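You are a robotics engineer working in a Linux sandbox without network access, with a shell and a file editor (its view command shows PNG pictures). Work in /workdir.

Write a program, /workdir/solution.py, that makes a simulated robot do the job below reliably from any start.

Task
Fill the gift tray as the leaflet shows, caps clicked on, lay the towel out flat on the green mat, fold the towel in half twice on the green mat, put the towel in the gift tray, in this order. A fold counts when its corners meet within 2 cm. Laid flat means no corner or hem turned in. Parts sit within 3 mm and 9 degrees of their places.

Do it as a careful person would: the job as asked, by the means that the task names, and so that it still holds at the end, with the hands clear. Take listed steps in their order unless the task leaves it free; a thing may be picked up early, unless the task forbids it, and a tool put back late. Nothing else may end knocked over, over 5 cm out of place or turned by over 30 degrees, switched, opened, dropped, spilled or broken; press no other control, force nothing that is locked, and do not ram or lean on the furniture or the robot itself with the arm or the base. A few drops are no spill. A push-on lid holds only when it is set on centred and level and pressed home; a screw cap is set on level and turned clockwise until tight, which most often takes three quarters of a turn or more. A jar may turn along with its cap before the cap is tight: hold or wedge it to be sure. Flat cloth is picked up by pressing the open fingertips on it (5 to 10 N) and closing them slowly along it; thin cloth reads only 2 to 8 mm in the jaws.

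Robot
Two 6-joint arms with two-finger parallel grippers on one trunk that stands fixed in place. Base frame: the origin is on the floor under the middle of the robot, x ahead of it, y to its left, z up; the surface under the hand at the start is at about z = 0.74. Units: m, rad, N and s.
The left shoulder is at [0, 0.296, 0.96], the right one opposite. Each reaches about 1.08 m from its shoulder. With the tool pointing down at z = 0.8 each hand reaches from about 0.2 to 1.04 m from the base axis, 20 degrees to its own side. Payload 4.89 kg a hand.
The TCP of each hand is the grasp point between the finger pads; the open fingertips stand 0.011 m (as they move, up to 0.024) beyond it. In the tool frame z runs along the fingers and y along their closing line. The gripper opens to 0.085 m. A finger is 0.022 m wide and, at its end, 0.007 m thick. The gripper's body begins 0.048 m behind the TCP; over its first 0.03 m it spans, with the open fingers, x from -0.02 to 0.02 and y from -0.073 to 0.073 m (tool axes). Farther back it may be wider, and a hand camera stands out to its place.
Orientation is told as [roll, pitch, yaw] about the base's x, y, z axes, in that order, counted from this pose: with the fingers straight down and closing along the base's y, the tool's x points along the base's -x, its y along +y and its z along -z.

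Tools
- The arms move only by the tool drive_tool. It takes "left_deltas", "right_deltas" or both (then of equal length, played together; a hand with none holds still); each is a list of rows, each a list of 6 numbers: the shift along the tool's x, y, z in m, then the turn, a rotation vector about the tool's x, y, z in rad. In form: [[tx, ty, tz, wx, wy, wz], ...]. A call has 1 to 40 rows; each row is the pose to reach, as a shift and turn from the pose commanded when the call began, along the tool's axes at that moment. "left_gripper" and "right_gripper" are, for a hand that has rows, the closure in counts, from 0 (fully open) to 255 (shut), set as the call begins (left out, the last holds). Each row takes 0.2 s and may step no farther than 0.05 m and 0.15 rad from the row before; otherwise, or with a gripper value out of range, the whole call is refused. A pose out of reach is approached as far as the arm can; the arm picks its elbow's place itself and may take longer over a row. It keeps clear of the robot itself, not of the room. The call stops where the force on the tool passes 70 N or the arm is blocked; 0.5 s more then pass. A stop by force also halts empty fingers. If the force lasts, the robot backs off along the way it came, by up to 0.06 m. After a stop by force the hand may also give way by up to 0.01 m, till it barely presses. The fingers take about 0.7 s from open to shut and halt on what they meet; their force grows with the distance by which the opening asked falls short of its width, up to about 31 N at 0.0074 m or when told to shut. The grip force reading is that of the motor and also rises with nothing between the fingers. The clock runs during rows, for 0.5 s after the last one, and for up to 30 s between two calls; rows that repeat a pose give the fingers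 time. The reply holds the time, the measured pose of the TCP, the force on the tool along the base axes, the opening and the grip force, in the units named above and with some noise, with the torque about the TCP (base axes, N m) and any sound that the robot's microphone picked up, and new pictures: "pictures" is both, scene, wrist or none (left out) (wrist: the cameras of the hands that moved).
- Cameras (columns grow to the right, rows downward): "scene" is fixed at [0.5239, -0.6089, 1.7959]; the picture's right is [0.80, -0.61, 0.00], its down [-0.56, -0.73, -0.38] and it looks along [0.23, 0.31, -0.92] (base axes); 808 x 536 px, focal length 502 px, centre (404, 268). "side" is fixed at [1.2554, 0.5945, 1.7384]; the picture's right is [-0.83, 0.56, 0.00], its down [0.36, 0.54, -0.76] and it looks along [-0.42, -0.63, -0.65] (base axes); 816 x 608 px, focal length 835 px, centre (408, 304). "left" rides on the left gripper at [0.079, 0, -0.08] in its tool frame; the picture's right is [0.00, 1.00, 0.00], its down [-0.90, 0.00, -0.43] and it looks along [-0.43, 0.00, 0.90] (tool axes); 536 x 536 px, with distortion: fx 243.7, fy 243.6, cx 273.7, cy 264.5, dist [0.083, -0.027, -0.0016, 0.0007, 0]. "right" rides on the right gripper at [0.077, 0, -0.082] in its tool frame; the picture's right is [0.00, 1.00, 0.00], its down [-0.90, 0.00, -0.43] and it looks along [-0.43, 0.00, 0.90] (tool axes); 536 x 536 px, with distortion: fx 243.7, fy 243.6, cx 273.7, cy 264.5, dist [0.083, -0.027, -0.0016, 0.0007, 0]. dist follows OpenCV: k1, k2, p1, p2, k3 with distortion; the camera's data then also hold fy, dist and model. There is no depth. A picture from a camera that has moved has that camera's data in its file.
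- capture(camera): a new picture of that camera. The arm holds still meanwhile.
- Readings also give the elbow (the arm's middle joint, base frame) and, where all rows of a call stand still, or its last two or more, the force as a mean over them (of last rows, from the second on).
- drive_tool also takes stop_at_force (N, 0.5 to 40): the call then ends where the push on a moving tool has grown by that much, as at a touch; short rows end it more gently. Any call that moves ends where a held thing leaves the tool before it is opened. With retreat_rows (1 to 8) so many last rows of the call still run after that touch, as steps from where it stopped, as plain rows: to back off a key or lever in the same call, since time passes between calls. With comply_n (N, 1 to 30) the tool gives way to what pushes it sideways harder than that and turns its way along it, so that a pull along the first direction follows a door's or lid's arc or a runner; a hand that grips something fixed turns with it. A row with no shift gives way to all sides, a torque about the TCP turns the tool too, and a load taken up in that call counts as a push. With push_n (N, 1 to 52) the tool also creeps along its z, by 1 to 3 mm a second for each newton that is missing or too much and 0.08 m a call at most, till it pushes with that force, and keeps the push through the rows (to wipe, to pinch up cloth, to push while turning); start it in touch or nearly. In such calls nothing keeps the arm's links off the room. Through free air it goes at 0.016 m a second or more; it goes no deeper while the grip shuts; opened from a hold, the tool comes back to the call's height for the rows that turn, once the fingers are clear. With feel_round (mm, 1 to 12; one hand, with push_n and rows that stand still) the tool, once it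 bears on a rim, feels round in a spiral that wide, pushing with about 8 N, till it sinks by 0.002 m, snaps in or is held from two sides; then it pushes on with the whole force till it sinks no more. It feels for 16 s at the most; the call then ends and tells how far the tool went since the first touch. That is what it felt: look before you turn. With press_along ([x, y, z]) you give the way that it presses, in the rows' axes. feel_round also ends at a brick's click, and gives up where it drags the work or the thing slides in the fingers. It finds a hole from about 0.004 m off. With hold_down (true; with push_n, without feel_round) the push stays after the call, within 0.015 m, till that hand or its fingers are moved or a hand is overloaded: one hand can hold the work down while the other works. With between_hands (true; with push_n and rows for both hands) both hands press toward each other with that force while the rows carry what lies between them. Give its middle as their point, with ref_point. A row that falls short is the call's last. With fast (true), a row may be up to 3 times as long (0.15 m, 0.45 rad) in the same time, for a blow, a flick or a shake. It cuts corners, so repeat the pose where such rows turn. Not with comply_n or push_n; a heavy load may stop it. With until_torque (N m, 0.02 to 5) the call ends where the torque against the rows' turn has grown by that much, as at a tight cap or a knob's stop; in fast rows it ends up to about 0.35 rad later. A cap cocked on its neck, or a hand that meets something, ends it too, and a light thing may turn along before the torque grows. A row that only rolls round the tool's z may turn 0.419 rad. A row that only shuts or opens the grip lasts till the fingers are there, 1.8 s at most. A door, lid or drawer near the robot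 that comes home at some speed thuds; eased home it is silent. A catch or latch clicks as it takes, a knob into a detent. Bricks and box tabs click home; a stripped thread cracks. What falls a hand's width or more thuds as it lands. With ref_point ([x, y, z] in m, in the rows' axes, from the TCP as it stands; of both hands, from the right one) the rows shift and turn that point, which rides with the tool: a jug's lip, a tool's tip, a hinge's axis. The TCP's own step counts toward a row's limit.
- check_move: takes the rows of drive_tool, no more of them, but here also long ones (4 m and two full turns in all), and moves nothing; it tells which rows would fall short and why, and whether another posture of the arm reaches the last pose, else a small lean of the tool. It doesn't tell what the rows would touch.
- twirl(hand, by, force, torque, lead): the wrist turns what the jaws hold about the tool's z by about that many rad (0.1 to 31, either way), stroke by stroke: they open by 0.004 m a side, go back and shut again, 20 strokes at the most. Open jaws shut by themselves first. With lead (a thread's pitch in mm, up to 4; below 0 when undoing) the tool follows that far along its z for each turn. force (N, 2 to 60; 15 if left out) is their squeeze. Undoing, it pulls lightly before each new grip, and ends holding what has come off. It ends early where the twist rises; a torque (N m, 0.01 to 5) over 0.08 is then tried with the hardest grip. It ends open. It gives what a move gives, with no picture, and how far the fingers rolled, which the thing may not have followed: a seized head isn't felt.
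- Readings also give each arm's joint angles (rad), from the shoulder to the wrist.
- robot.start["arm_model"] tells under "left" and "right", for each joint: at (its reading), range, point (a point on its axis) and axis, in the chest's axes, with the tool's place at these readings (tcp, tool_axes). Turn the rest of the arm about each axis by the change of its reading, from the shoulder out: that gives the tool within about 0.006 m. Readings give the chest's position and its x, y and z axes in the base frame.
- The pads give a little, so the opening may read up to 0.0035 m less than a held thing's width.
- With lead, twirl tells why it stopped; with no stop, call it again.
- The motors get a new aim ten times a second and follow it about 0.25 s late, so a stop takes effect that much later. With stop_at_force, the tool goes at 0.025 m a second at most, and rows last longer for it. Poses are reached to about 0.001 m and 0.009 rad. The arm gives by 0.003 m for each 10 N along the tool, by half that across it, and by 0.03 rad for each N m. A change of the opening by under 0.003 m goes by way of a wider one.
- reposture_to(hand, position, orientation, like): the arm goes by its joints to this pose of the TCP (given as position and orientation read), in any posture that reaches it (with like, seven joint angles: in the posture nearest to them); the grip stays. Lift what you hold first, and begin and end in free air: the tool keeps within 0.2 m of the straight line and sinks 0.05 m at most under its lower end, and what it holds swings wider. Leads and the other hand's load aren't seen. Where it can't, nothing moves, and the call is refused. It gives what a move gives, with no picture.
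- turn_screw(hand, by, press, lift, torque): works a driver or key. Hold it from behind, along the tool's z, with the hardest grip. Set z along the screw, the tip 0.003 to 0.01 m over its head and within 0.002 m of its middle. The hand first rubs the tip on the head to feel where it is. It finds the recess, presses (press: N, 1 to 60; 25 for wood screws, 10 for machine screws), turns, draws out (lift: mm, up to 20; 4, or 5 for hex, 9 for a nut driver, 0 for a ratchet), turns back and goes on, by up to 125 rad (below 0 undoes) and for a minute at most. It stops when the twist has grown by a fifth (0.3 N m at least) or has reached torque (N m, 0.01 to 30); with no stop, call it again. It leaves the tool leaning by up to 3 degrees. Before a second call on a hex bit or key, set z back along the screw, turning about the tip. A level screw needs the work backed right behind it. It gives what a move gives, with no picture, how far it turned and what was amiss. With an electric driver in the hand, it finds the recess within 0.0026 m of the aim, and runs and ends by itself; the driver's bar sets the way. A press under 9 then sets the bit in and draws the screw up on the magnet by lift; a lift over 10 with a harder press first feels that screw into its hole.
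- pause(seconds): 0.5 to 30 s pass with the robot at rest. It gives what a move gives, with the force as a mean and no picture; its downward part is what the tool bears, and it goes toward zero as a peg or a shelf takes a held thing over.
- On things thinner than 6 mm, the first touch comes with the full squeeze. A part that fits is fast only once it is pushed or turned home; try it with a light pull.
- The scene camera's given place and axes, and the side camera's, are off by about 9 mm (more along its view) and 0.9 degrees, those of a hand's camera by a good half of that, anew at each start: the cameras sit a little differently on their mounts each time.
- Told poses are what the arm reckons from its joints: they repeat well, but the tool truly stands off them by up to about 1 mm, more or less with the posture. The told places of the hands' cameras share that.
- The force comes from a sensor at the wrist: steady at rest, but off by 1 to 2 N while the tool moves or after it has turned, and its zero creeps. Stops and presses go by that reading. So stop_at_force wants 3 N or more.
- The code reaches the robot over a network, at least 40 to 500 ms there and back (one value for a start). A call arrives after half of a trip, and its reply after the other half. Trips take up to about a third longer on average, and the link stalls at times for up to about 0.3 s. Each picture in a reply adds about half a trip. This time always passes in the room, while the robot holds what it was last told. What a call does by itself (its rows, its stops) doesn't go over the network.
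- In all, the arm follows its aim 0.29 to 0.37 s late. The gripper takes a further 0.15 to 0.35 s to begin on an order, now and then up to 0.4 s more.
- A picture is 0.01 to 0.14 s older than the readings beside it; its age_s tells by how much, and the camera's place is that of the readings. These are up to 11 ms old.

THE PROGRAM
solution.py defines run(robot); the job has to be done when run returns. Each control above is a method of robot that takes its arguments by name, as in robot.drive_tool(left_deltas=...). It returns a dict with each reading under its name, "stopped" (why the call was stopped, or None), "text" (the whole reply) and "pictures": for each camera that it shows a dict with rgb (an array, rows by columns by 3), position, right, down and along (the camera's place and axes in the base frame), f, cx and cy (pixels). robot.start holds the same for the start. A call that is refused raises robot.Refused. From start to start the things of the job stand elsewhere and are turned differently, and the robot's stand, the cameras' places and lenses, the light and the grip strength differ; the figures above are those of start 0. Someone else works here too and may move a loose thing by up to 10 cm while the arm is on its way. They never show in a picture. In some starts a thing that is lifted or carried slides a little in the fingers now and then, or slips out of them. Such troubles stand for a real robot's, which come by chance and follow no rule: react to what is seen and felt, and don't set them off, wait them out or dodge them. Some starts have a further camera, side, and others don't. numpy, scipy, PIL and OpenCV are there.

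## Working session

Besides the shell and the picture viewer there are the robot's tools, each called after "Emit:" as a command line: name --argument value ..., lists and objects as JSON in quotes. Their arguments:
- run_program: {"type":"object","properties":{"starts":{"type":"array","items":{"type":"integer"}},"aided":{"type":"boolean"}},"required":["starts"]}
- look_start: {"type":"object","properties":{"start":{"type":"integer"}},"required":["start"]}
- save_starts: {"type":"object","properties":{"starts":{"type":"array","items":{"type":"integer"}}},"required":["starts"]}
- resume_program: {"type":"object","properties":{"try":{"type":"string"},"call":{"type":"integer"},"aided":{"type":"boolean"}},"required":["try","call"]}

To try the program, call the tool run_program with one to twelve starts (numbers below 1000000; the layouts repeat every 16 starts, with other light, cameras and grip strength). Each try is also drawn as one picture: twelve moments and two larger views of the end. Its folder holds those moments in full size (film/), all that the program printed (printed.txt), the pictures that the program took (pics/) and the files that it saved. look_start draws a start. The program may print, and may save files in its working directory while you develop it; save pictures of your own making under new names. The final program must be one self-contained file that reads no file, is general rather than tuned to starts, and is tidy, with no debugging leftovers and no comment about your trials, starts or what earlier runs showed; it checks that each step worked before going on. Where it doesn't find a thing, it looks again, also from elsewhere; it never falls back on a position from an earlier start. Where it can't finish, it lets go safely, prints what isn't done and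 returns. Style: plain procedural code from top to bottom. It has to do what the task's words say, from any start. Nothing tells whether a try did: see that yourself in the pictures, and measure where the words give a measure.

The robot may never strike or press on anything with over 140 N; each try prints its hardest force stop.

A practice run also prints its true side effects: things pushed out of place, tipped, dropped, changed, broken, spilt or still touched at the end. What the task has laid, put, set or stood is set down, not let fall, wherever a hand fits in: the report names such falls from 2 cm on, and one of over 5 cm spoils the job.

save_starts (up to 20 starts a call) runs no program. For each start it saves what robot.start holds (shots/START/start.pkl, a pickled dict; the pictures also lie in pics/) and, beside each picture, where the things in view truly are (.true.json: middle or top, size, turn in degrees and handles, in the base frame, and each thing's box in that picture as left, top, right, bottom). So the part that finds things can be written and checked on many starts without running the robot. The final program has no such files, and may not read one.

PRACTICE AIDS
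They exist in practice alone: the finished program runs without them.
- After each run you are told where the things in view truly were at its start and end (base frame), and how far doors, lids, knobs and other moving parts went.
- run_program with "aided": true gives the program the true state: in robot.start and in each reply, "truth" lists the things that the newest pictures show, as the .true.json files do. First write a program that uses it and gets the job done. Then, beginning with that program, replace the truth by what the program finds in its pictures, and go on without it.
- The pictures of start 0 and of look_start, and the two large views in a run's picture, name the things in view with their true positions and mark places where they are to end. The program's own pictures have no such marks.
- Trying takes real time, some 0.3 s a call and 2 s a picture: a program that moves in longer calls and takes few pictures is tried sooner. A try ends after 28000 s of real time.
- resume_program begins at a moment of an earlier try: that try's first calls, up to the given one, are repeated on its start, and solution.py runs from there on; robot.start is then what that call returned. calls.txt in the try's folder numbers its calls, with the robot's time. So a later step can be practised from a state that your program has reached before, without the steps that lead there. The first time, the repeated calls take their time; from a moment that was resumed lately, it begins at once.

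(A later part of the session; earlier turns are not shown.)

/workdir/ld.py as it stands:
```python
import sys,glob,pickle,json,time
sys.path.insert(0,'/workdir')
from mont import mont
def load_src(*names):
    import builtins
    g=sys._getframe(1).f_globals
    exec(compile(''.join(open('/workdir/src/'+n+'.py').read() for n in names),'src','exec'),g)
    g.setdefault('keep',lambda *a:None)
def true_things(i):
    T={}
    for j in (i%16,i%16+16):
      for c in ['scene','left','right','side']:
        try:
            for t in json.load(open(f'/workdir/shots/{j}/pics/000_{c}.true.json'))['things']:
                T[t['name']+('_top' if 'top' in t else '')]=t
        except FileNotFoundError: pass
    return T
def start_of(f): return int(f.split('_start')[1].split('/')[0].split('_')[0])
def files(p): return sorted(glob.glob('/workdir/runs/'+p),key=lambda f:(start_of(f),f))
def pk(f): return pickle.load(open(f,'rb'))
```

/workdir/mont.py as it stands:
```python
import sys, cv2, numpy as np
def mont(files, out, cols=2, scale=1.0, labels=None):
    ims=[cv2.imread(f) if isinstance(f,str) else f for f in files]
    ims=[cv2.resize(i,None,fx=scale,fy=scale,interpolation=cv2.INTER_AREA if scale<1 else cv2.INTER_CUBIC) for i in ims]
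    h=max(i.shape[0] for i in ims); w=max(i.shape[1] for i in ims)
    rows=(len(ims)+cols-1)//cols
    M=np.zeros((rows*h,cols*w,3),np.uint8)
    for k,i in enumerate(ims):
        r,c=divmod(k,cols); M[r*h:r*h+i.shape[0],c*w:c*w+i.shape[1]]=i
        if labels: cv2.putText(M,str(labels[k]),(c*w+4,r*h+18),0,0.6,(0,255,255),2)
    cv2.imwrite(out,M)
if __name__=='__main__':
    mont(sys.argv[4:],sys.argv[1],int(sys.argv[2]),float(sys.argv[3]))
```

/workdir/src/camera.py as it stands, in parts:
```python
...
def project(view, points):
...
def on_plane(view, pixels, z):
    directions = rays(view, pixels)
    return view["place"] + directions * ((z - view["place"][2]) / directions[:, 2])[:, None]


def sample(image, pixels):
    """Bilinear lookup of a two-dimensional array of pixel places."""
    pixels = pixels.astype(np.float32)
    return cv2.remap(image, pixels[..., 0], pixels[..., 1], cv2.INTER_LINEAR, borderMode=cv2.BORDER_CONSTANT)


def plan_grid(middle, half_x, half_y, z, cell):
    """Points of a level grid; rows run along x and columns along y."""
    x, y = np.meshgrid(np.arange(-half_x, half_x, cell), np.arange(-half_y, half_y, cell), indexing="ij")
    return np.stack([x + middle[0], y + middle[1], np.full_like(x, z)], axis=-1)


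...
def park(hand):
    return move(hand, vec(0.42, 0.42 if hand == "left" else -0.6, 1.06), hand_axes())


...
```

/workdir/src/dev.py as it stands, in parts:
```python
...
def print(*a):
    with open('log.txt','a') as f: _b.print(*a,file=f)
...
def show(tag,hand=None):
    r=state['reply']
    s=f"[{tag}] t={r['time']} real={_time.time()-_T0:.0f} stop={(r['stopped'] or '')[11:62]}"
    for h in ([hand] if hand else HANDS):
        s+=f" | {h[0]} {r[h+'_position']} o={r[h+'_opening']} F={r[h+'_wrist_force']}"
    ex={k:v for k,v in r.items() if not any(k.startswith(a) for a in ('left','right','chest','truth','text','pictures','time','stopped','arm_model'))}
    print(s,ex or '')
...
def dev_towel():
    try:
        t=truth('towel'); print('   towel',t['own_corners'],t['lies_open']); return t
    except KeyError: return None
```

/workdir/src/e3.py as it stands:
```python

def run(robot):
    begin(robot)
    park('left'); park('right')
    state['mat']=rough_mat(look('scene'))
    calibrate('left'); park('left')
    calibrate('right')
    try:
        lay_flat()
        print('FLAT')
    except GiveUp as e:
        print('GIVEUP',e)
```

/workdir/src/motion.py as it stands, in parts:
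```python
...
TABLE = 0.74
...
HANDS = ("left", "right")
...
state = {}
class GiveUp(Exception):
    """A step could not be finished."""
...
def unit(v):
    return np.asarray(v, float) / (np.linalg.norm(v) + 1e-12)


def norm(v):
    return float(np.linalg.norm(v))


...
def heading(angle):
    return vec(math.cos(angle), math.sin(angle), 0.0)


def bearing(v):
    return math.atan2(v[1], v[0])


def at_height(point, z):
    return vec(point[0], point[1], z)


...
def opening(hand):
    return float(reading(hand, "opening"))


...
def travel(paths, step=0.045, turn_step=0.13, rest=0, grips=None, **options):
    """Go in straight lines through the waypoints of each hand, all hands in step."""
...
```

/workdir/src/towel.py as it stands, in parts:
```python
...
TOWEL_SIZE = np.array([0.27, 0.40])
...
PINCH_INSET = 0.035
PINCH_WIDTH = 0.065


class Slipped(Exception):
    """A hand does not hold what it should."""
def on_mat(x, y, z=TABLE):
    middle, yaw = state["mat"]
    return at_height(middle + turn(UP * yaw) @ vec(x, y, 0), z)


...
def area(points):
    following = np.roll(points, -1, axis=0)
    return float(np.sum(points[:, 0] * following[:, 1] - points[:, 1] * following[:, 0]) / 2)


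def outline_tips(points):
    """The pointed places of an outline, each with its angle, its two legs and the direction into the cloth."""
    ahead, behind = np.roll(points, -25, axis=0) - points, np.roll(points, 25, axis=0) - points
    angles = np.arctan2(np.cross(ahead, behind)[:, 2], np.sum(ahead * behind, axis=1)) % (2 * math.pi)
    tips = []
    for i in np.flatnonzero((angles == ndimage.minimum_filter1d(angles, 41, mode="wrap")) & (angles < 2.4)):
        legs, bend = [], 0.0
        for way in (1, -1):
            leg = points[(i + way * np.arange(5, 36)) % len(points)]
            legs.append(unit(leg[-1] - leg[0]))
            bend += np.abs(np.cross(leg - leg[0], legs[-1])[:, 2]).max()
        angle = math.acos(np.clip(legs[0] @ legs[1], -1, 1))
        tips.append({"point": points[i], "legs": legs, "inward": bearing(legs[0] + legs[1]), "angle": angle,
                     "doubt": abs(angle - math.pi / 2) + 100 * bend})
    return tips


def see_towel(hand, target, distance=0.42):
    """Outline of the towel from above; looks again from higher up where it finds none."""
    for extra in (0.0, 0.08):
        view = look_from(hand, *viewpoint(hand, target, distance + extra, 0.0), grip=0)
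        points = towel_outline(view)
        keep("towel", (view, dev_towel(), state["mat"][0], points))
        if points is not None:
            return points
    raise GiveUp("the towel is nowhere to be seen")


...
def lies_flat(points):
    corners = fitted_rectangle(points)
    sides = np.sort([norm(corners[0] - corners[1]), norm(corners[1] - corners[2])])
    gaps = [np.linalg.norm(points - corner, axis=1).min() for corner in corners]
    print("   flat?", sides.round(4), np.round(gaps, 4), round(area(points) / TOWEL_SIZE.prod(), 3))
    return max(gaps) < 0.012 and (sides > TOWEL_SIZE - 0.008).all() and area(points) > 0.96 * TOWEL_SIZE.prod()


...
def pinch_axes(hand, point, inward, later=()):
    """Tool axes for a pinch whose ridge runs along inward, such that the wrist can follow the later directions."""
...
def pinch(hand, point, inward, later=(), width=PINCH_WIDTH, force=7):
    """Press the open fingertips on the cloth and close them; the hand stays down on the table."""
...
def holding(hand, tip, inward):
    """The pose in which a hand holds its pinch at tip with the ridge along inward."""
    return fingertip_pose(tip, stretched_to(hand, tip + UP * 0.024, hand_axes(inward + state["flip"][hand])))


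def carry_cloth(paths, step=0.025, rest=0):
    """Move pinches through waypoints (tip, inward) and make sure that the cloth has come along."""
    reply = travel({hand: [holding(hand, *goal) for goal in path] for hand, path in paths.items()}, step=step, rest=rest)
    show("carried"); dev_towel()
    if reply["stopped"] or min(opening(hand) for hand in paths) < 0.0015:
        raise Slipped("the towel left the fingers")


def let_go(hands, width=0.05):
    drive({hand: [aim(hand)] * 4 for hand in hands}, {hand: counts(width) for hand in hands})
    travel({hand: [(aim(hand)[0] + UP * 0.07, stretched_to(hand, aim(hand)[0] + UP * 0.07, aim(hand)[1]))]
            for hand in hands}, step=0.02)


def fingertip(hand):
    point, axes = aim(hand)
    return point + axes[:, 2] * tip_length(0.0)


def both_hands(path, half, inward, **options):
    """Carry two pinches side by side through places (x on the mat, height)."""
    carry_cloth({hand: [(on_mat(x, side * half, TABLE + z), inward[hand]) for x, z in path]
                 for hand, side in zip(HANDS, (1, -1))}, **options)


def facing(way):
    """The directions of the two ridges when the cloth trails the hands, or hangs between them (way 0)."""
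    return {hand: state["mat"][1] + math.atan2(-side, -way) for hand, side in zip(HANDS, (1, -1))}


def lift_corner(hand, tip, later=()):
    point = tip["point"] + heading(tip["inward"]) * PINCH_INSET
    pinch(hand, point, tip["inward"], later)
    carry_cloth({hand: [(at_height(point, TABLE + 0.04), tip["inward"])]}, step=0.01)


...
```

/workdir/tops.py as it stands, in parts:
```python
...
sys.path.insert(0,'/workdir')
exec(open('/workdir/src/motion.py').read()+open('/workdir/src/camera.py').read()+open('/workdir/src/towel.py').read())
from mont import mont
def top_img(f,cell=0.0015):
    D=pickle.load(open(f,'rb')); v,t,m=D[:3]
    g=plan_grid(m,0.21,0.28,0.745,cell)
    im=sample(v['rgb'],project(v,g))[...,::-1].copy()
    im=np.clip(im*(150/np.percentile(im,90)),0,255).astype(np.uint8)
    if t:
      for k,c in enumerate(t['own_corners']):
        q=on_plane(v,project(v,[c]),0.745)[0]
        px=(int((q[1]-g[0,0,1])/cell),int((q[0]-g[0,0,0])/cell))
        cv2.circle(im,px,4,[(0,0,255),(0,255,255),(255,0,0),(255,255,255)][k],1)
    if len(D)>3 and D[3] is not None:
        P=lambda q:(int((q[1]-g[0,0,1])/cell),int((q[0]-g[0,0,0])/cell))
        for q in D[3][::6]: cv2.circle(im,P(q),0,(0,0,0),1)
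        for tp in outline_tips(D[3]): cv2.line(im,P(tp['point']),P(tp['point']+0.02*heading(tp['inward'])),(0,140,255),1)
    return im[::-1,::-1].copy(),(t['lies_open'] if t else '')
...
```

View /workdir/runs/010_start2/film.png

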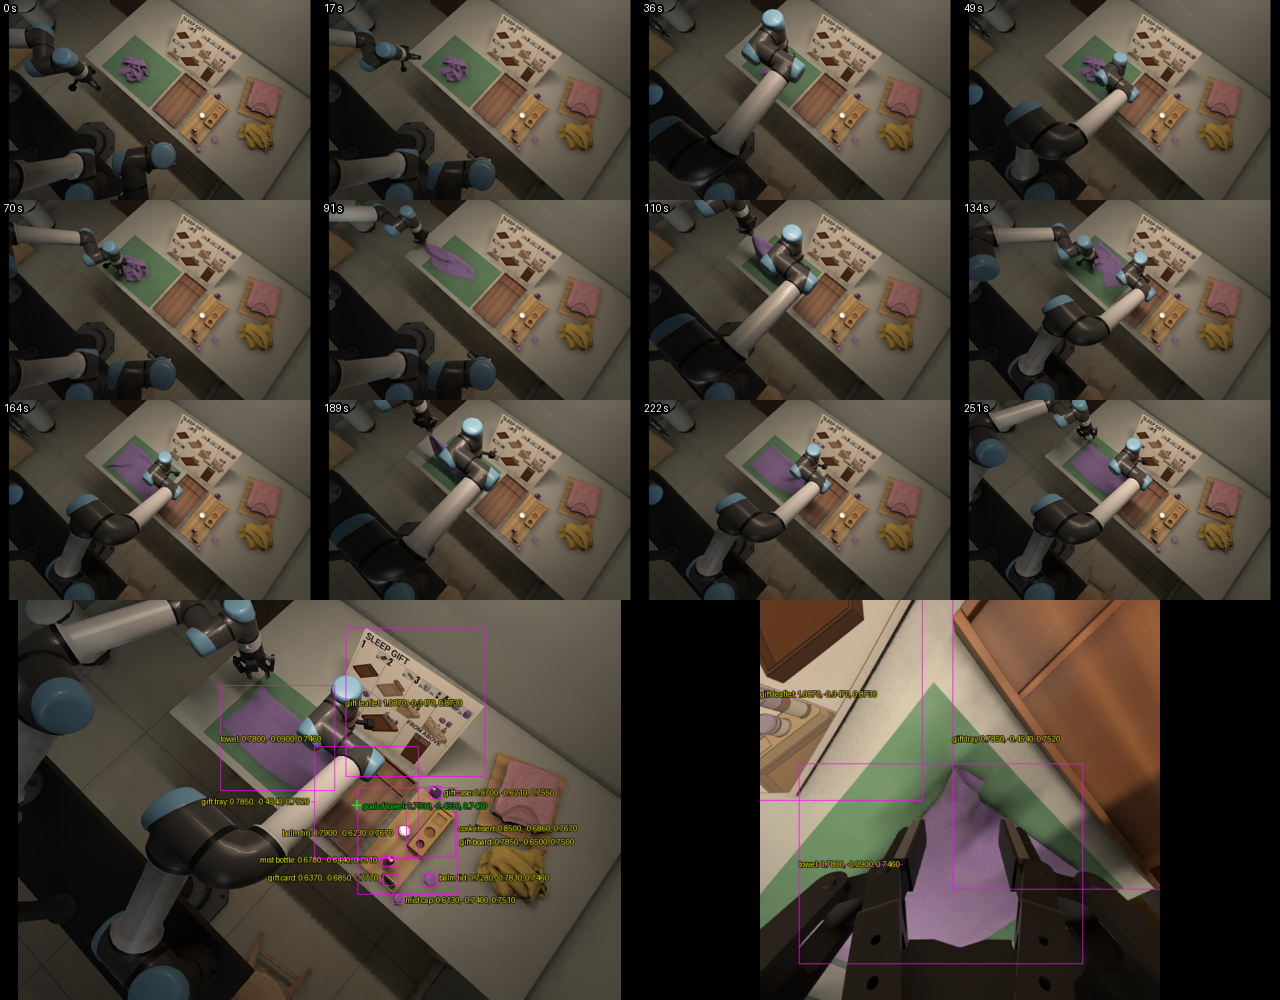

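View /workdir/v/a.png

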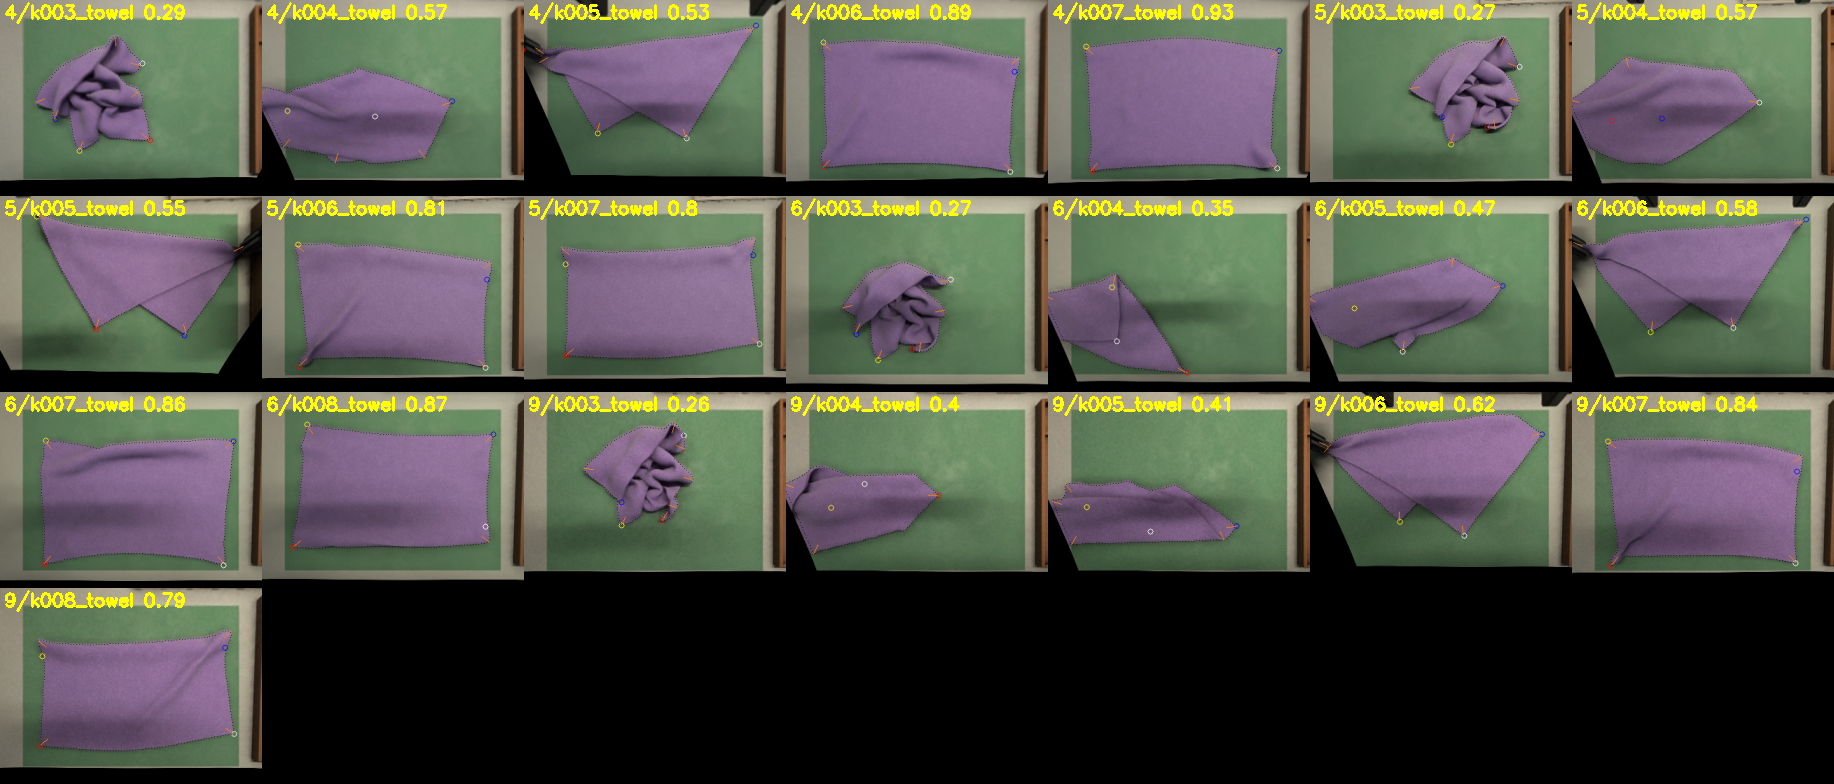

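```bash
cd /workdir; cat > t1.py <<'E'
from ld import *
load_src('motion','camera','towel')
for f in files('010_*/k*towel.pkl'):
    v,t,m,pts=pk(f)
    if t['lies_open']>0.31 and 'k004' not in f: continue
    g=np.log(cv2.GaussianBlur(v['rgb'].astype(np.float32),(0,0),0.7).sum(axis=2)+10)
    out=[]
    for tp in outline_tips(pts):
        a,b=np.meshgrid(np.linspace(0.006,0.036,10),np.linspace(0.006,0.036,10))
        q=tp['point']+a[...,None]*tp['legs'][0]+b[...,None]*tp['legs'][1]
        s=sample(g,project(v,q))
        c=np.array(t['own_corners']); k=np.argmin(np.linalg.norm(on_plane(v,project(v,c),0.743)-tp['point'],axis=1)); d=np.linalg.norm(on_plane(v,project(v,c),0.743)[k]-tp['point'])
        out.append((tp['doubt']+6*s.std(),f"{'TRUE' if d<0.008 and c[k,2]<0.748 else 'true' if d<0.012 else '    '} {tp['doubt']:.2f} {s.std():.3f}"))
    print(f.split('/')[-2:], ' | '.join(o[1] for o in sorted(out)[:4]))
E
python3 t1.py
```

```text
['010_start0', 'k003_towel.pkl']      0.43 0.048 | TRUE 0.53 0.060 | true 1.02 0.129 |      0.47 0.274
['010_start0', 'k004_towel.pkl']      0.19 0.025 | TRUE 0.34 0.034 |      0.72 0.033 |      0.75 0.090
['010_start1', 'k003_towel.pkl'] TRUE 0.55 0.044 |      0.31 0.126 | true 0.77 0.173 |      1.17 0.170
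['010_start1', 'k004_towel.pkl']      0.36 0.036 | true 0.53 0.148 |      0.68 0.134 | true 1.15 0.261
['010_start2', 'k003_towel.pkl'] TRUE 0.46 0.033 |      0.55 0.103 |      1.22 0.139 |      0.84 0.217
['010_start2', 'k004_towel.pkl']      0.16 0.036 | TRUE 0.16 0.048 |      0.65 0.077
['010_start3', 'k003_towel.pkl']      0.43 0.065 | TRUE 0.47 0.059 | TRUE 0.88 0.107 |      1.15 0.157
['010_start3', 'k004_towel.pkl']      0.15 0.046 |      0.44 0.051 | TRUE 0.39 0.138 |      0.77 0.138
['010_start4', 'k003_towel.pkl'] TRUE 0.30 0.020 | TRUE 0.37 0.060 |      0.38 0.065 | TRUE 0.91 0.085
['010_start4', 'k004_towel.pkl'] TRUE 0.10 0.041 |      0.71 0.020 |      0.71 0.033 |      0.60 0.069
['010_start5', 'k003_towel.pkl'] TRUE 0.43 0.049 |      0.44 0.058 |      0.25 0.292 | true 0.74 0.266
['010_start5', 'k004_towel.pkl']      0.23 0.054 | TRUE 0.18 0.073 |      0.88 0.051
['010_start6', 'k003_towel.pkl'] TRUE 0.41 0.033 |      0.34 0.142 | true 1.26 0.053 |      1.15 0.154
['010_start6', 'k004_towel.pkl']      0.33 0.040 |      0.35 0.133 | true 1.11 0.051
['010_start9', 'k003_towel.pkl']      0.36 0.053 | TRUE 0.50 0.058 |      1.33 0.318 |      0.68 0.479
['010_start9', 'k004_towel.pkl']      0.28 0.023 | TRUE 0.11 0.131 |      0.09 0.348
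```

```bash
cd /workdir; python3 - <<'E'
s=open('src/towel.py').read()
s=s[:s.index("def lift_corner")]
s=s.replace('''def outline_tips(points):
    """The pointed places of an outline, each with its angle, its two legs and the direction into the cloth."""
''','''def outline_tips(points, view):
    """The pointed places of an outline, the likeliest corners of the towel first."""
    shade = np.log(cv2.GaussianBlur(view["rgb"].astype(np.float32), (0, 0), 0.7).sum(axis=2) + 10)
    inside = np.stack(np.meshgrid(*[np.linspace(0.006, 0.036, 10)] * 2), axis=-1)
''').replace('''        tips.append({"point": points[i], "legs": legs, "inward": bearing(legs[0] + legs[1]), "angle": angle,
                     "doubt": abs(angle - math.pi / 2) + 100 * bend})
    return tips
''','''        creases = sample(shade, project(view, points[i] + inside @ legs)).std()
        tips.append({"point": points[i], "legs": legs, "inward": bearing(legs[0] + legs[1]), "angle": angle,
                     "doubt": abs(angle - math.pi / 2) + 100 * bend + 3 * creases})
    return sorted(tips, key=lambda tip: tip["doubt"])
''').replace("            return points\n    raise GiveUp(\"the towel is nowhere","            return points, outline_tips(points, view)\n    raise GiveUp(\"the towel is nowhere").replace('"""Outline of the towel from above;','"""Outline and tips of the towel from above;')
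s+='''def pinch_corner(hand, tip, later=()):
    pinch(hand, tip["point"] + heading(tip["inward"]) * PINCH_INSET, tip["inward"], later)


def lift_corner(hand, tip, later=()):
    pinch_corner(hand, tip, later)
    carry_cloth({hand: [(at_height(fingertip(hand), TABLE + 0.04), tip["inward"])]}, step=0.01)


def pull_taut(x, inward):
    """Hang the towel from both hands and draw them apart till it is taut; returns half of the span that is not."""
    half = min(norm(fingertip("left") - fingertip("right")) / 2 - 0.005, 0.15)
    both_hands([(x, 0.31)], half, inward, rest=3)
    reply = travel({hand: [holding(hand, on_mat(x, side * 0.21, TABLE + 0.31), inward[hand])]
                    for hand, side in zip(HANDS, (1, -1))}, step=0.005, stop_at_force=3)
    half = norm(fingertip("left") - fingertip("right")) / 2
    show("taut %.3f" % (2 * half)); dev_towel()
    if not reply["stopped"]:
        raise Slipped("the towel does not come taut")
    return half - 0.009


def draw_toward_robot(half, inward, depth, end):
    both_hands([(0.15, depth + 0.04)], half, inward, rest=4)
    both_hands([(0.1, depth - 0.02), (-0.1, 0.06), (end + 0.03, 0.03), (end, 0.012)], half, inward)


def draw_over_table_edge(half, inward):
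    """Let the towel hang in front of the table and draw it over the edge, which combs its hem out."""
    both_hands([(-0.29, 0.31), (-0.29, 0.07), (-0.2, 0.05), (0.07, 0.035), (0.112, 0.01)], half, inward)


def drag_out(tip):
    """Hang the towel from the left hand and draw it over the mat, so that its lowest corner trails flat."""
    back = state["mat"][1] - math.pi / 2
    carry_cloth({"left": [(at_height(fingertip("left"), TABLE + 0.04), tip["inward"])]}, step=0.01)
    carry_cloth({"left": [(on_mat(-0.05, 0.0, TABLE + 0.36), tip["inward"]), (on_mat(-0.05, 0.0, TABLE + 0.5), tip["inward"]),
                          (on_mat(-0.05, -0.02, TABLE + 0.5), back), (on_mat(-0.05, -0.18, TABLE + 0.5), back)]}, step=0.035, rest=4)
    end = on_mat(-0.04, 0.41, TABLE + 0.03)
    carry_cloth({"left": [(on_mat(-0.04, -0.13, TABLE + 0.44), back), (on_mat(-0.04, 0.13, TABLE + 0.25), back),
                          (on_mat(-0.04, 0.32, TABLE + 0.06), back), (end, back)]})
    trailing = max(see_towel("right", on_mat(-0.02, 0.03), 0.36)[1], key=lambda t: norm(t["point"] - end))
    return trailing, norm(trailing["point"] - end)


def take_diagonal(tips):
    """Find a corner with the left hand and drag the towel out by it; returns the opposite corner and its distance."""
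    for _ in range(3):
        park("right")
        tips = [t for t in tips if pinch_axes("left", t["point"] + heading(t["inward"]) * PINCH_INSET, t["inward"])][:3]
        if not tips:
            break
        for tip in tips:
            pinch_corner("left", tip)
            if 0.0015 < opening("left") < SINGLE_LAYER or tip is tips[-1]:
                break
            let_go(["left"])
        corner, length = drag_out(tip)
        print("   trailing", corner["point"].round(3), round(length, 3), round(corner["angle"], 2), round(corner["doubt"], 2))
        if length > norm(TOWEL_SIZE) - PINCH_INSET - 0.018:
            return corner, length
        carry_cloth({"left": [(on_mat(-0.04, 0.33, TABLE + 0.03), state["mat"][1] - math.pi / 2)]})
        let_go(["left"])
        tips = [corner]
    raise Slipped("no corner was caught")


def take_long_edge(tips):
    """By way of the diagonal, get the two corners of a long edge into the hands."""
    corner, length = take_diagonal(tips)
    diagonal = unit(at_height(fingertip("left") - corner["point"], 0))
    short_leg = min(corner["legs"], key=lambda leg: leg @ diagonal)
    mover, side = ("left", 1) if np.cross(diagonal, short_leg)[2] > 0 else ("right", -1)
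    print("   mover", mover, [round(float(leg @ diagonal), 2) for leg in corner["legs"]])
    lift_corner("right", corner, later=[facing(0)["right"]])
    half = min(length - PINCH_INSET, 0.42) / 2
    both_hands([(0.0, 0.27)], half, facing(0))
    draw_toward_robot(half, facing(0), 0.225, -0.17)
    let_go([mover])
    tips = see_towel(mover, on_mat(-0.03, 0.05 * side), 0.32)[1]
    lift_corner(mover, min(tips, key=lambda t: norm(t["point"] - on_mat(0.05, 0.07 * side))), later=[facing(1)[mover]])


def edge_corners(tips, way):
    """The left and the right corner of the far (+1) or the near (-1) long edge."""
    return [max(tips, key=lambda t: t["point"] @ heading(state["mat"][1] + math.atan2(side, way))) for side in (1, -1)]


def lift_edge(tips, way):
    for hand, tip in reversed(list(zip(HANDS, edge_corners(tips, way)))):
        lift_corner(hand, tip, later=[facing(way)[hand]])


def lay_flat():
    smoothed = False
    for attempt in range(3):
        park("left")
        points, tips = see_towel("right", on_mat(0, 0))
        if lies_flat(points) or attempt == 2:
            return points, tips
        try:
            smoothed = not smoothed and area(points) > 0.8 * TOWEL_SIZE.prod()
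            if smoothed:
                lift_edge(tips, -1)
                draw_toward_robot(pull_taut(0.0, facing(-1)), facing(-1), 0.25, -0.19)
                let_go(HANDS)
                park("left")
                lift_edge(see_towel("right", on_mat(0, 0))[1], 1)
            else:
                take_long_edge(tips)
            draw_over_table_edge(pull_taut(-0.12, facing(1)), facing(1))
        except Slipped as trouble:
            print("SLIP", trouble)
        let_go(HANDS)
    raise GiveUp("the towel does not lie flat")
'''
s=s.replace("PINCH_WIDTH = 0.065\n","PINCH_WIDTH = 0.065\nSINGLE_LAYER = 0.0082\n")
open('src/towel.py','w').write(s)
t=open('tops.py').read().replace("outline_tips(D[3])","outline_tips(D[3],v)").replace("plan_grid(m,0.21,0.28,","plan_grid(m,0.22,0.29,")
open('tops.py','w').write(t)
E
cat > lg.sh <<'E'
#!/bin/bash
# lg.sh RUN pattern
for d in $(ls -d /workdir/runs/$1_start* | sort -t t -k3 -n); do echo "== ${d##*_start}"; grep -E "$2" $d/log.txt | sed -E 's/real=[0-9]+ //; s/\| ([lr]) \[[^]]*\]/\1/g; s/stop=row [0-9]+ \([a-z]+ hand\): the force[a-z ]*/STOP /; s/stop= //' | cut -c1-${3:-130}; done
E
chmod +x lg.sh; ./build.sh motion.py camera.py towel.py dev.py e3.py
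```

```text
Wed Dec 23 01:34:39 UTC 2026
```

Emit:
run_program --starts '[0,1,2,3,4,5,6,7]' --aided true

```text
start 0: the program ran to its end; ended at 304 s after 95 calls; force stops 0; side effects: none; picture: runs/011_start0/film.png
truly, at the start (base frame, m): cork insert middle [0.847, -0.646, 0.767], turned 107.0 degrees; mist bottle middle [0.756, -0.546, 0.791], turned 159.0 degrees; balm tin middle [0.651, -0.702, 0.756], turned 46.0 degrees; gift case middle [1.01, -0.596, 0.749], turned -92.0 degrees; gift card middle [0.654, -0.639, 0.777], turned -176.0 degrees; mist cap middle [0.584, -0.561, 0.751], turned -78.0 degrees; balm lid middle [0.684, -0.562, 0.757], turned 59.0 degrees; towel middle [0.761, -0.026, 0.76], its own corners [[0.688, -0.082, 0.77], [0.635, -0.018, 0.743], [0.684, -0.01, 0.757], [0.85, -0.112, 0.75]], 28% lying open; green mat top [0.775, -0.04, 0.74], turned 90.0 degrees; gift tray top [0.753, -0.395, 0.746], turned -90.0 degrees; gift tray middle [0.785, -0.395, 0.752], turned -90.0 degrees; gift board middle [0.799, -0.595, 0.75], turned -176.0 degrees
truly, at the end (base frame, m): cork insert middle [0.847, -0.646, 0.767], turned 107.0 degrees; mist bottle middle [0.756, -0.546, 0.791], turned 159.0 degrees; balm tin middle [0.651, -0.702, 0.756], turned 46.0 degrees; gift case middle [1.01, -0.596, 0.749], turned -92.0 degrees; gift card middle [0.654, -0.639, 0.777], turned -176.0 degrees; mist cap middle [0.584, -0.561, 0.751], turned -78.0 degrees; balm lid middle [0.684, -0.562, 0.757], turned 59.0 degrees; towel middle [0.779, -0.037, 0.745], its own corners [[0.678, 0.178, 0.746], [0.862, 0.146, 0.743], [0.911, -0.239, 0.764], [0.653, -0.235, 0.743]], 88% lying open; green mat top [0.775, -0.04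, 0.74], turned 90.0 degrees; gift tray top [0.753, -0.395, 0.746], turned -90.0 degrees; gift leaflet middle [1.079, -0.253, 0.873], turned -90.0 degrees

start 1: the program ran to its end; ended at 362 s after 109 calls; force stops 0; side effects: none; picture: runs/011_start1/film.png
truly, at the start (base frame, m): cork insert middle [0.854, -0.766, 0.764], turned 122.0 degrees; mist bottle middle [0.686, -0.744, 0.78], turned -60.0 degrees; balm tin middle [0.899, -0.581, 0.767], turned 97.0 degrees; gift case middle [0.995, -0.568, 0.749], turned -15.0 degrees; gift card middle [0.637, -0.685, 0.777], turned -180.0 degrees; mist cap middle [0.591, -0.591, 0.751], turned -101.0 degrees; balm lid middle [0.83, -0.616, 0.757], turned -142.0 degrees; towel middle [0.741, -0.078, 0.76], its own corners [[0.652, -0.103, 0.772], [0.629, -0.022, 0.743], [0.679, -0.021, 0.751], [0.788, -0.197, 0.755]], 28% lying open; green mat top [0.775, -0.09, 0.74], turned 90.0 degrees; gift tray top [0.753, -0.445, 0.746], turned -90.0 degrees
truly, at the end (base frame, m): cork insert middle [0.854, -0.766, 0.764], turned 122.0 degrees; mist bottle middle [0.686, -0.744, 0.78], turned -60.0 degrees; balm tin middle [0.899, -0.581, 0.767], turned 97.0 degrees; gift case middle [0.995, -0.568, 0.749], turned -15.0 degrees; gift card middle [0.637, -0.685, 0.777], turned -180.0 degrees; mist cap middle [0.591, -0.591, 0.751], turned -101.0 degrees; balm lid middle [0.83, -0.616, 0.757], turned -142.0 degrees; towel middle [0.778, -0.093, 0.744], its own corners [[0.913, -0.293, 0.763], [0.654, -0.294, 0.743], [0.675, 0.116, 0.752], [0.845, 0.089, 0.743]], 87% lying open; green mat top [0.775, -0.09, 0.74], turned 90.0 degrees; gift tray top [0.753, -0.445, 0.746], turned -90.0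 degrees; gift leaflet middle [1.07, -0.32, 0.873], turned -90.0 degrees

start 2: the program ran to its end; ended at 268 s after 89 calls; force stops 0; side effects: none; picture: runs/011_start2/film.png
truly, at the start (base frame, m): cork insert middle [0.85, -0.686, 0.767], turned -180.0 degrees; mist bottle middle [0.678, -0.644, 0.791], turned -76.0 degrees; balm tin middle [0.79, -0.623, 0.767], turned 26.0 degrees; gift case middle [0.97, -0.621, 0.755], turned 176.0 degrees; gift card middle [0.637, -0.685, 0.777], turned -180.0 degrees; mist cap middle [0.613, -0.74, 0.751], turned 151.0 degrees; balm lid middle [0.728, -0.783, 0.746], turned 163.0 degrees; towel middle [0.742, -0.054, 0.761], its own corners [[0.653, -0.069, 0.771], [0.639, 0.015, 0.743], [0.703, 0.036, 0.782], [0.768, -0.171, 0.752]], 26% lying open; green mat top [0.775, -0.09, 0.74], turned 90.0 degrees; gift tray top [0.753, -0.445, 0.746], turned -90.0 degrees; gift board middle [0.785, -0.65, 0.75], turned -180.0 degrees
truly, at the end (base frame, m): cork insert middle [0.85, -0.686, 0.767], turned -180.0 degrees; mist bottle middle [0.678, -0.644, 0.791], turned -76.0 degrees; balm tin middle [0.79, -0.623, 0.767], turned 26.0 degrees; gift case middle [0.97, -0.621, 0.755], turned 176.0 degrees; gift card middle [0.637, -0.685, 0.777], turned -180.0 degrees; mist cap middle [0.613, -0.74, 0.751], turned 151.0 degrees; balm lid middle [0.728, -0.783, 0.746], turned 163.0 degrees; towel middle [0.791, -0.087, 0.745], its own corners [[0.68, 0.12, 0.743], [0.852, 0.117, 0.743], [0.889, -0.291, 0.743], [0.683, -0.293, 0.743]], 80% lying open; green mat top [0.775, -0.09, 0.74], turned 90.0 degrees; gift tray top [0.753, -0.445, 0.746], turned -90.0 degrees

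start 3: the program ran to its end; ended at 302 s after 95 calls; force stops 0; side effects: none; picture: runs/011_start3/film.png
truly, at the start (base frame, m): cork insert middle [0.807, -0.712, 0.767], turned -178.0 degrees; mist bottle middle [0.599, -0.689, 0.78], turned -178.0 degrees; balm tin middle [0.794, -0.605, 0.767], turned -1.0 degrees; gift case middle [0.953, -0.647, 0.76], turned 152.0 degrees; gift card middle [0.637, -0.685, 0.777], turned -180.0 degrees; mist cap middle [0.631, -0.764, 0.751], turned 67.0 degrees; balm lid middle [0.771, -0.827, 0.746], turned -163.0 degrees; towel middle [0.765, -0.078, 0.76], its own corners [[0.669, -0.087, 0.769], [0.657, -0.01, 0.743], [0.71, -0.02, 0.754], [0.807, -0.193, 0.744]], 28% lying open; gift tray top [0.753, -0.445, 0.746], turned -90.0 degrees
truly, at the end (base frame, m): cork insert middle [0.807, -0.712, 0.767], turned -178.0 degrees; mist bottle middle [0.599, -0.689, 0.78], turned -178.0 degrees; balm tin middle [0.794, -0.605, 0.767], turned -1.0 degrees; gift case middle [0.953, -0.647, 0.76], turned 152.0 degrees; gift card middle [0.637, -0.685, 0.777], turned -180.0 degrees; mist cap middle [0.631, -0.764, 0.751], turned 67.0 degrees; balm lid middle [0.771, -0.827, 0.746], turned -163.0 degrees; towel middle [0.775, -0.089, 0.745], its own corners [[0.673, 0.121, 0.744], [0.892, 0.099, 0.743], [0.912, -0.286, 0.765], [0.653, -0.289, 0.744]], 88% lying open; green mat top [0.775, -0.09, 0.74], turned 90.0 degrees; gift tray top [0.753, -0.445, 0.746], turned -90.0 degrees

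start 4: the program ran to its end; ended at 366 s after 108 calls; force stops 0; side effects: none; picture: runs/011_start4/film.png
truly, at the start (base frame, m): cork insert middle [0.773, -0.73, 0.756], turned -167.0 degrees; mist bottle middle [1.022, -0.528, 0.78], turned 139.0 degrees; balm tin middle [1.025, -0.635, 0.756], turned 166.0 degrees; gift case middle [0.95, -0.643, 0.76], turned 103.0 degrees; gift card middle [0.687, -0.635, 0.777], turned -180.0 degrees; mist cap middle [0.633, -0.587, 0.753], turned -98.0 degrees; balm lid middle [0.82, -0.616, 0.757], turned 121.0 degrees; towel middle [0.832, 0.036, 0.761], its own corners [[0.734, -0.079, 0.744], [0.711, 0.072, 0.743], [0.769, 0.104, 0.781], [0.9, -0.063, 0.743]], 29% lying open; green mat top [0.825, -0.04, 0.74], turned 90.0 degrees; gift tray top [0.803, -0.395, 0.746], turned -90.0 degrees
truly, at the end (base frame, m): cork insert middle [0.773, -0.73, 0.756], turned -167.0 degrees; mist bottle middle [1.022, -0.528, 0.78], turned 139.0 degrees; balm tin middle [1.025, -0.635, 0.756], turned 166.0 degrees; gift case middle [0.95, -0.643, 0.76], turned 103.0 degrees; gift card middle [0.687, -0.635, 0.777], turned -180.0 degrees; mist cap middle [0.633, -0.587, 0.753], turned -98.0 degrees; balm lid middle [0.82, -0.616, 0.757], turned 121.0 degrees; towel middle [0.779, 0.263, 0.756], its own corners [[0.879, 0.292, 0.743], [0.875, 0.246, 0.743], [0.776, 0.38, 0.668], [0.885, 0.312, 0.743]], 27% lying open; green mat top [0.825, -0.04, 0.74], turned 90.0 degrees; gift tray top [0.803, -0.395, 0.746], turned -90.0 degrees

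start 5: the program ran to its end; ended at 271 s after 89 calls; force stops 0; side effects: none; picture: runs/011_start5/film.png
truly, at the start (base frame, m): cork insert middle [0.9, -0.686, 0.767], turned -180.0 degrees; mist bottle middle [0.725, -0.69, 0.791], turned -33.0 degrees; balm tin middle [0.855, -0.754, 0.756], turned 28.0 degrees; gift case middle [1.038, -0.652, 0.749], turned 125.0 degrees; gift card middle [0.687, -0.685, 0.777], turned -180.0 degrees; mist cap middle [0.772, -0.621, 0.762], turned -159.0 degrees; balm lid middle [0.833, -0.587, 0.757], turned 171.0 degrees; towel middle [0.845, -0.15, 0.761], its own corners [[0.759, -0.184, 0.771], [0.726, -0.11, 0.743], [0.779, -0.092, 0.772], [0.89, -0.255, 0.751]], 27% lying open; green mat top [0.825, -0.09, 0.74], turned 90.0 degrees; gift tray top [0.803, -0.445, 0.746], turned -90.0 degrees
truly, at the end (base frame, m): cork insert middle [0.9, -0.686, 0.767], turned -180.0 degrees; mist bottle middle [0.725, -0.69, 0.791], turned -33.0 degrees; balm tin middle [0.855, -0.754, 0.756], turned 28.0 degrees; gift case middle [1.038, -0.652, 0.749], turned 125.0 degrees; gift card middle [0.687, -0.685, 0.777], turned -180.0 degrees; mist cap middle [0.772, -0.621, 0.762], turned -159.0 degrees; balm lid middle [0.833, -0.587, 0.757], turned 171.0 degrees; towel middle [0.827, -0.08, 0.745], its own corners [[0.742, 0.131, 0.743], [0.909, 0.111, 0.744], [0.963, -0.273, 0.765], [0.701, -0.275, 0.743]], 81% lying open; green mat top [0.825, -0.09, 0.74], turned 90.0 degrees; gift tray top [0.803, -0.445, 0.746], turned -90.0 degrees

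start 6: the program ran to its end; ended at 273 s after 89 calls; force stops 0; side effects: none; picture: runs/011_start6/film.png
truly, at the start (base frame, m): cork insert middle [0.85, -0.686, 0.767], turned -180.0 degrees; mist bottle middle [0.716, -0.767, 0.78], turned -76.0 degrees; balm tin middle [0.895, -0.754, 0.756], turned 126.0 degrees; gift case middle [0.643, -0.621, 0.76], turned -21.0 degrees; gift card middle [0.637, -0.685, 0.777], turned -180.0 degrees; mist cap middle [0.992, -0.598, 0.751], turned 141.0 degrees; balm lid middle [0.686, -0.719, 0.757], turned 84.0 degrees; towel middle [0.752, -0.051, 0.761], its own corners [[0.66, -0.083, 0.77], [0.633, -0.006, 0.743], [0.69, 0.033, 0.766], [0.804, -0.162, 0.752]], 27% lying open; gift tray top [0.753, -0.445, 0.746], turned -90.0 degrees
truly, at the end (base frame, m): cork insert middle [0.85, -0.686, 0.767], turned -180.0 degrees; mist bottle middle [0.716, -0.767, 0.78], turned -76.0 degrees; balm tin middle [0.895, -0.754, 0.756], turned 126.0 degrees; gift case middle [0.643, -0.621, 0.76], turned -21.0 degrees; gift card middle [0.637, -0.685, 0.777], turned -180.0 degrees; mist cap middle [0.992, -0.598, 0.751], turned 141.0 degrees; balm lid middle [0.686, -0.719, 0.757], turned 84.0 degrees; towel middle [0.774, -0.09, 0.745], its own corners [[0.675, 0.122, 0.747], [0.865, 0.097, 0.743], [0.911, -0.287, 0.764], [0.655, -0.287, 0.743]], 84% lying open; green mat top [0.775, -0.09, 0.74], turned 90.0 degrees; gift tray top [0.753, -0.445, 0.746], turned -90.0 degrees; gift leaflet middle [1.086, -0.272, 0.873], turned -91.0 degrees

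start 7: the program ran to its end; ended at 291 s after 95 calls; force stops 0; side effects: none; picture: runs/011_start7/film.png
truly, at the start (base frame, m): cork insert middle [0.895, -0.677, 0.767], turned -1.0 degrees; mist bottle middle [0.594, -0.63, 0.78], turned -131.0 degrees; balm tin middle [0.59, -0.694, 0.756], turned -3.0 degrees; gift case middle [0.827, -0.753, 0.749], turned -89.0 degrees; gift card middle [0.637, -0.685, 0.777], turned -180.0 degrees; mist cap middle [0.924, -0.588, 0.762], turned -155.0 degrees; balm lid middle [0.754, -0.78, 0.746], turned 58.0 degrees; towel middle [0.804, -0.105, 0.76], its own corners [[0.706, -0.102, 0.77], [0.714, -0.018, 0.743], [0.761, -0.036, 0.752], [0.811, -0.228, 0.75]], 27% lying open; green mat top [0.775, -0.09, 0.74], turned 90.0 degrees; gift tray top [0.753, -0.445, 0.746], turned -90.0 degrees
truly, at the end (base frame, m): cork insert middle [0.895, -0.677, 0.767], turned -1.0 degrees; mist bottle middle [0.594, -0.63, 0.78], turned -131.0 degrees; balm tin middle [0.59, -0.694, 0.756], turned -3.0 degrees; gift case middle [0.827, -0.753, 0.749], turned -89.0 degrees; gift card middle [0.637, -0.685, 0.777], turned -180.0 degrees; mist cap middle [0.924, -0.588, 0.762], turned -155.0 degrees; balm lid middle [0.754, -0.78, 0.746], turned 58.0 degrees; towel middle [0.782, -0.085, 0.745], its own corners [[0.681, 0.129, 0.747], [0.86, 0.102, 0.743], [0.915, -0.289, 0.762], [0.654, -0.283, 0.744]], 89% lying open; green mat top [0.775, -0.09, 0.74], turned 90.0 degrees; gift tray top [0.753, -0.445, 0.746], turned -90.0 degrees
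```

```bash
cd /workdir; python3 tops.py "runs/011_start[0123]/k*towel.pkl" 7 0.68; cp v/a.png v/b.png; python3 tops.py "runs/011_start[4567]/k*towel.pkl" 7 0.68; ./lg.sh 011 "taut|trailing|mover|flat\?|SLIP|FLAT|GIVE" 90
```

```text
== 0
   flat? [0.209  0.2255] [0.0563 0.0159 0.0462 0.061 ] 0.292
   trailing [ 0.822 -0.07   0.743] 0.449 1.5 0.49
   mover right [0.69, 0.78]
[taut 0.340] t=174.9 STOP =0.0045 F=[0.6, -2.9, 0.6] r o=0.0045 F=[-0.7, 1.6, 0.0] 
   flat? [0.2885 0.393 ] [0.0049 0.0351 0.0223 0.001 ] 0.899
[taut 0.350] t=228.1 STOP =0.0059 F=[-0.5, -2.8, -1.0] r o=0.0039 F=[0.3, 1.8, 0.1] 
[taut 0.366] t=281.9 STOP =0.0036 F=[-1.0, -2.2, 0.7] r o=0.0048 F=[0.2, 2.3, -0.4] 
   flat? [0.2766 0.4351] [0.0269 0.051  0.0272 0.0009] 0.918
FLAT
== 1
   flat? [0.209  0.2292] [0.0136 0.0487 0.0591 0.0643] 0.29
   trailing [0.802 0.037 0.743] 0.292 1.88 0.8
   trailing [ 0.742 -0.003  0.743] 0.324 1.15 1.19
   trailing [ 0.784 -0.094  0.743] 0.418 1.46 0.64
SLIP no corner was caught
   flat? [0.1677 0.4052] [0.0066 0.0562 0.1009 0.0285] 0.442
   trailing [ 0.631 -0.128  0.743] 0.461 1.46 0.57
   mover right [0.39, 0.96]
[taut 0.370] t=339.3 STOP =0.0031 F=[-0.4, -2.8, -0.3] r o=0.0047 F=[0.6, 1.9, -0.4] 
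   flat? [0.2723 0.4334] [0.0303 0.0511 0.0271 0.0008] 0.913
FLAT
== 2
   flat? [0.1953 0.2262] [0.0115 0.0398 0.0511 0.055 ] 0.272
   trailing [ 0.8   -0.122  0.743] 0.448 1.64 0.27
   mover right [0.48, 0.84]
[taut 0.336] t=147.2 STOP =0.0052 F=[-0.3, -2.3, 0.5] r o=0.006 F=[-0.1, 1.4, -1.2] 
   flat? [0.2909 0.4081] [0.0093 0.0337 0.0286 0.006 ] 0.949
[taut 0.351] t=196.3 STOP =0.0048 F=[-0.1, -1.1, 0.0] r o=0.0044 F=[1.3, 2.7, 0.3] 
[taut 0.371] t=247.3 STOP =0.004 F=[-0.5, -2.1, -0.2] r o=0.0064 F=[-0.1, 2.3, -0.2] 
   flat? [0.2503 0.4215] [0.0118 0.0327 0.0257 0.001 ] 0.833
FLAT
== 3
   flat? [0.2098 0.2267] [0.0166 0.0414 0.0646 0.0577] 0.3
   trailing [ 0.808 -0.12   0.743] 0.448 1.73 0.56
   mover right [0.55, 0.74]
[taut 0.341] t=173.3 STOP =0.0046 F=[0.1, -2.2, 0.1] r o=0.0049 F=[-0.6, 1.6, -0.1] 
   flat? [0.2879 0.399 ] [0.007  0.0409 0.0211 0.0014] 0.888
[taut 0.312] t=224.9 STOP =0.008 F=[-0.1, -2.3, 0.0] r o=0.0046 F=[-0.5, 2.3, 0.4] 
[taut 0.358] t=279.3 STOP =0.0053 F=[0.3, -2.3, 0.2] r o=0.0046 F=[0.4, 2.0, -0.3] 
   flat? [0.2808 0.4254] [0.0216 0.0483 0.0234 0.0011] 0.922
FLAT
== 4
   flat? [0.2295 0.2355] [0.0752 0.0722 0.0071 0.0312] 0.323
   trailing [ 0.676 -0.04   0.743] 0.425 1.52 0.54
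   trailing [ 0.8   -0.076  0.743] 0.448 1.7 1.3
   mover right [0.43, 0.84]
[taut 0.341] t=201.3 STOP =0.0053 F=[-0.5, -1.8, -0.3] r o=0.0038 F=[-0.1, 1.8, -0.1] 
   flat? [0.1981 0.4803] [0.0746 0.0966 0.011  0.1071] 0.439
   trailing [0.776 0.145 0.743] 0.229 1.48 0.27
   trailing [0.707 0.262 0.743] 0.136 1.05 2.02
   trailing [0.833 0.236 0.743] 0.147 1.71 0.68
SLIP no corner was caught
   flat? [0.1765 0.1808] [0.0225 0.059  0.0109 0.0206] 0.219
FLAT
== 5
   flat? [0.1963 0.2328] [0.0322 0.0343 0.0473 0.0221] 0.304
   trailing [ 0.827 -0.126  0.743] 0.45 1.6 0.2
   mover right [0.56, 0.81]
[taut 0.338] t=150.8 STOP =0.0048 F=[0.3, -2.3, -0.2] r o=0.0044 F=[-0.4, 1.8, 0.3] 
   flat? [0.2943 0.4068] [0.0201 0.0399 0.0244 0.0016] 0.93
[taut 0.358] t=200.9 STOP =0.0048 F=[-0.2, -2.1, -0.2] r o=0.0044 F=[0.0, 2.4, -0.2] 
[taut 0.344] t=250.0 STOP =0.0044 F=[0.1, -0.5, 0.1] r o=0.0044 F=[-0.5, 0.2, -0.4] 
   flat? [0.2812 0.4232] [0.0457 0.0659 0.0239 0.001 ] 0.853
FLAT
== 6
   flat? [0.2138 0.2141] [0.0536 0.0587 0.05   0.0165] 0.272
   trailing [ 0.812 -0.127  0.743] 0.453 1.57 0.22
   mover right [0.56, 0.83]
[taut 0.339] t=153.6 STOP =0.0052 F=[0.4, -2.5, 0.0] r o=0.0059 F=[0.3, 2.5, 0.3] 
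   flat? [0.2882 0.391 ] [0.0054 0.0401 0.0223 0.0021] 0.871
[taut 0.307] t=202.4 STOP =0.0079 F=[0.2, -2.1, 0.6] r o=0.0043 F=[0.2, 2.5, 0.0] 
[taut 0.357] t=252.5 STOP =0.004 F=[-0.3, -0.7, 0.0] r o=0.0049 F=[-0.2, 0.6, -0.3] 
   flat? [0.2725 0.4329] [0.0351 0.0554 0.0294 0.0011] 0.879
FLAT
== 7
   flat? [0.2066 0.2251] [0.0102 0.0432 0.0601 0.0622] 0.285
   trailing [ 0.775 -0.126  0.743] 0.45 1.58 0.34
   mover right [0.59, 0.8]
[taut 0.337] t=167.0 STOP =0.0048 F=[0.0, -2.6, -0.6] r o=0.0048 F=[-0.7, 2.2, 0.7] 
   flat? [0.289 0.393] [0.0047 0.0331 0.0267 0.0014] 0.897
[taut 0.347] t=216.9 STOP =0.0044 F=[0.3, -2.2, -0.1] r o=0.004 F=[0.2, 2.1, 0.0] 
[taut 0.364] t=269.2 STOP =0.0036 F=[0.0, -2.2, 0.0] r o=0.0064 F=[0.1, 2.4, 0.6] 
   flat? [0.275  0.4373] [0.0252 0.0521 0.0282 0.0012] 0.934
FLAT
```

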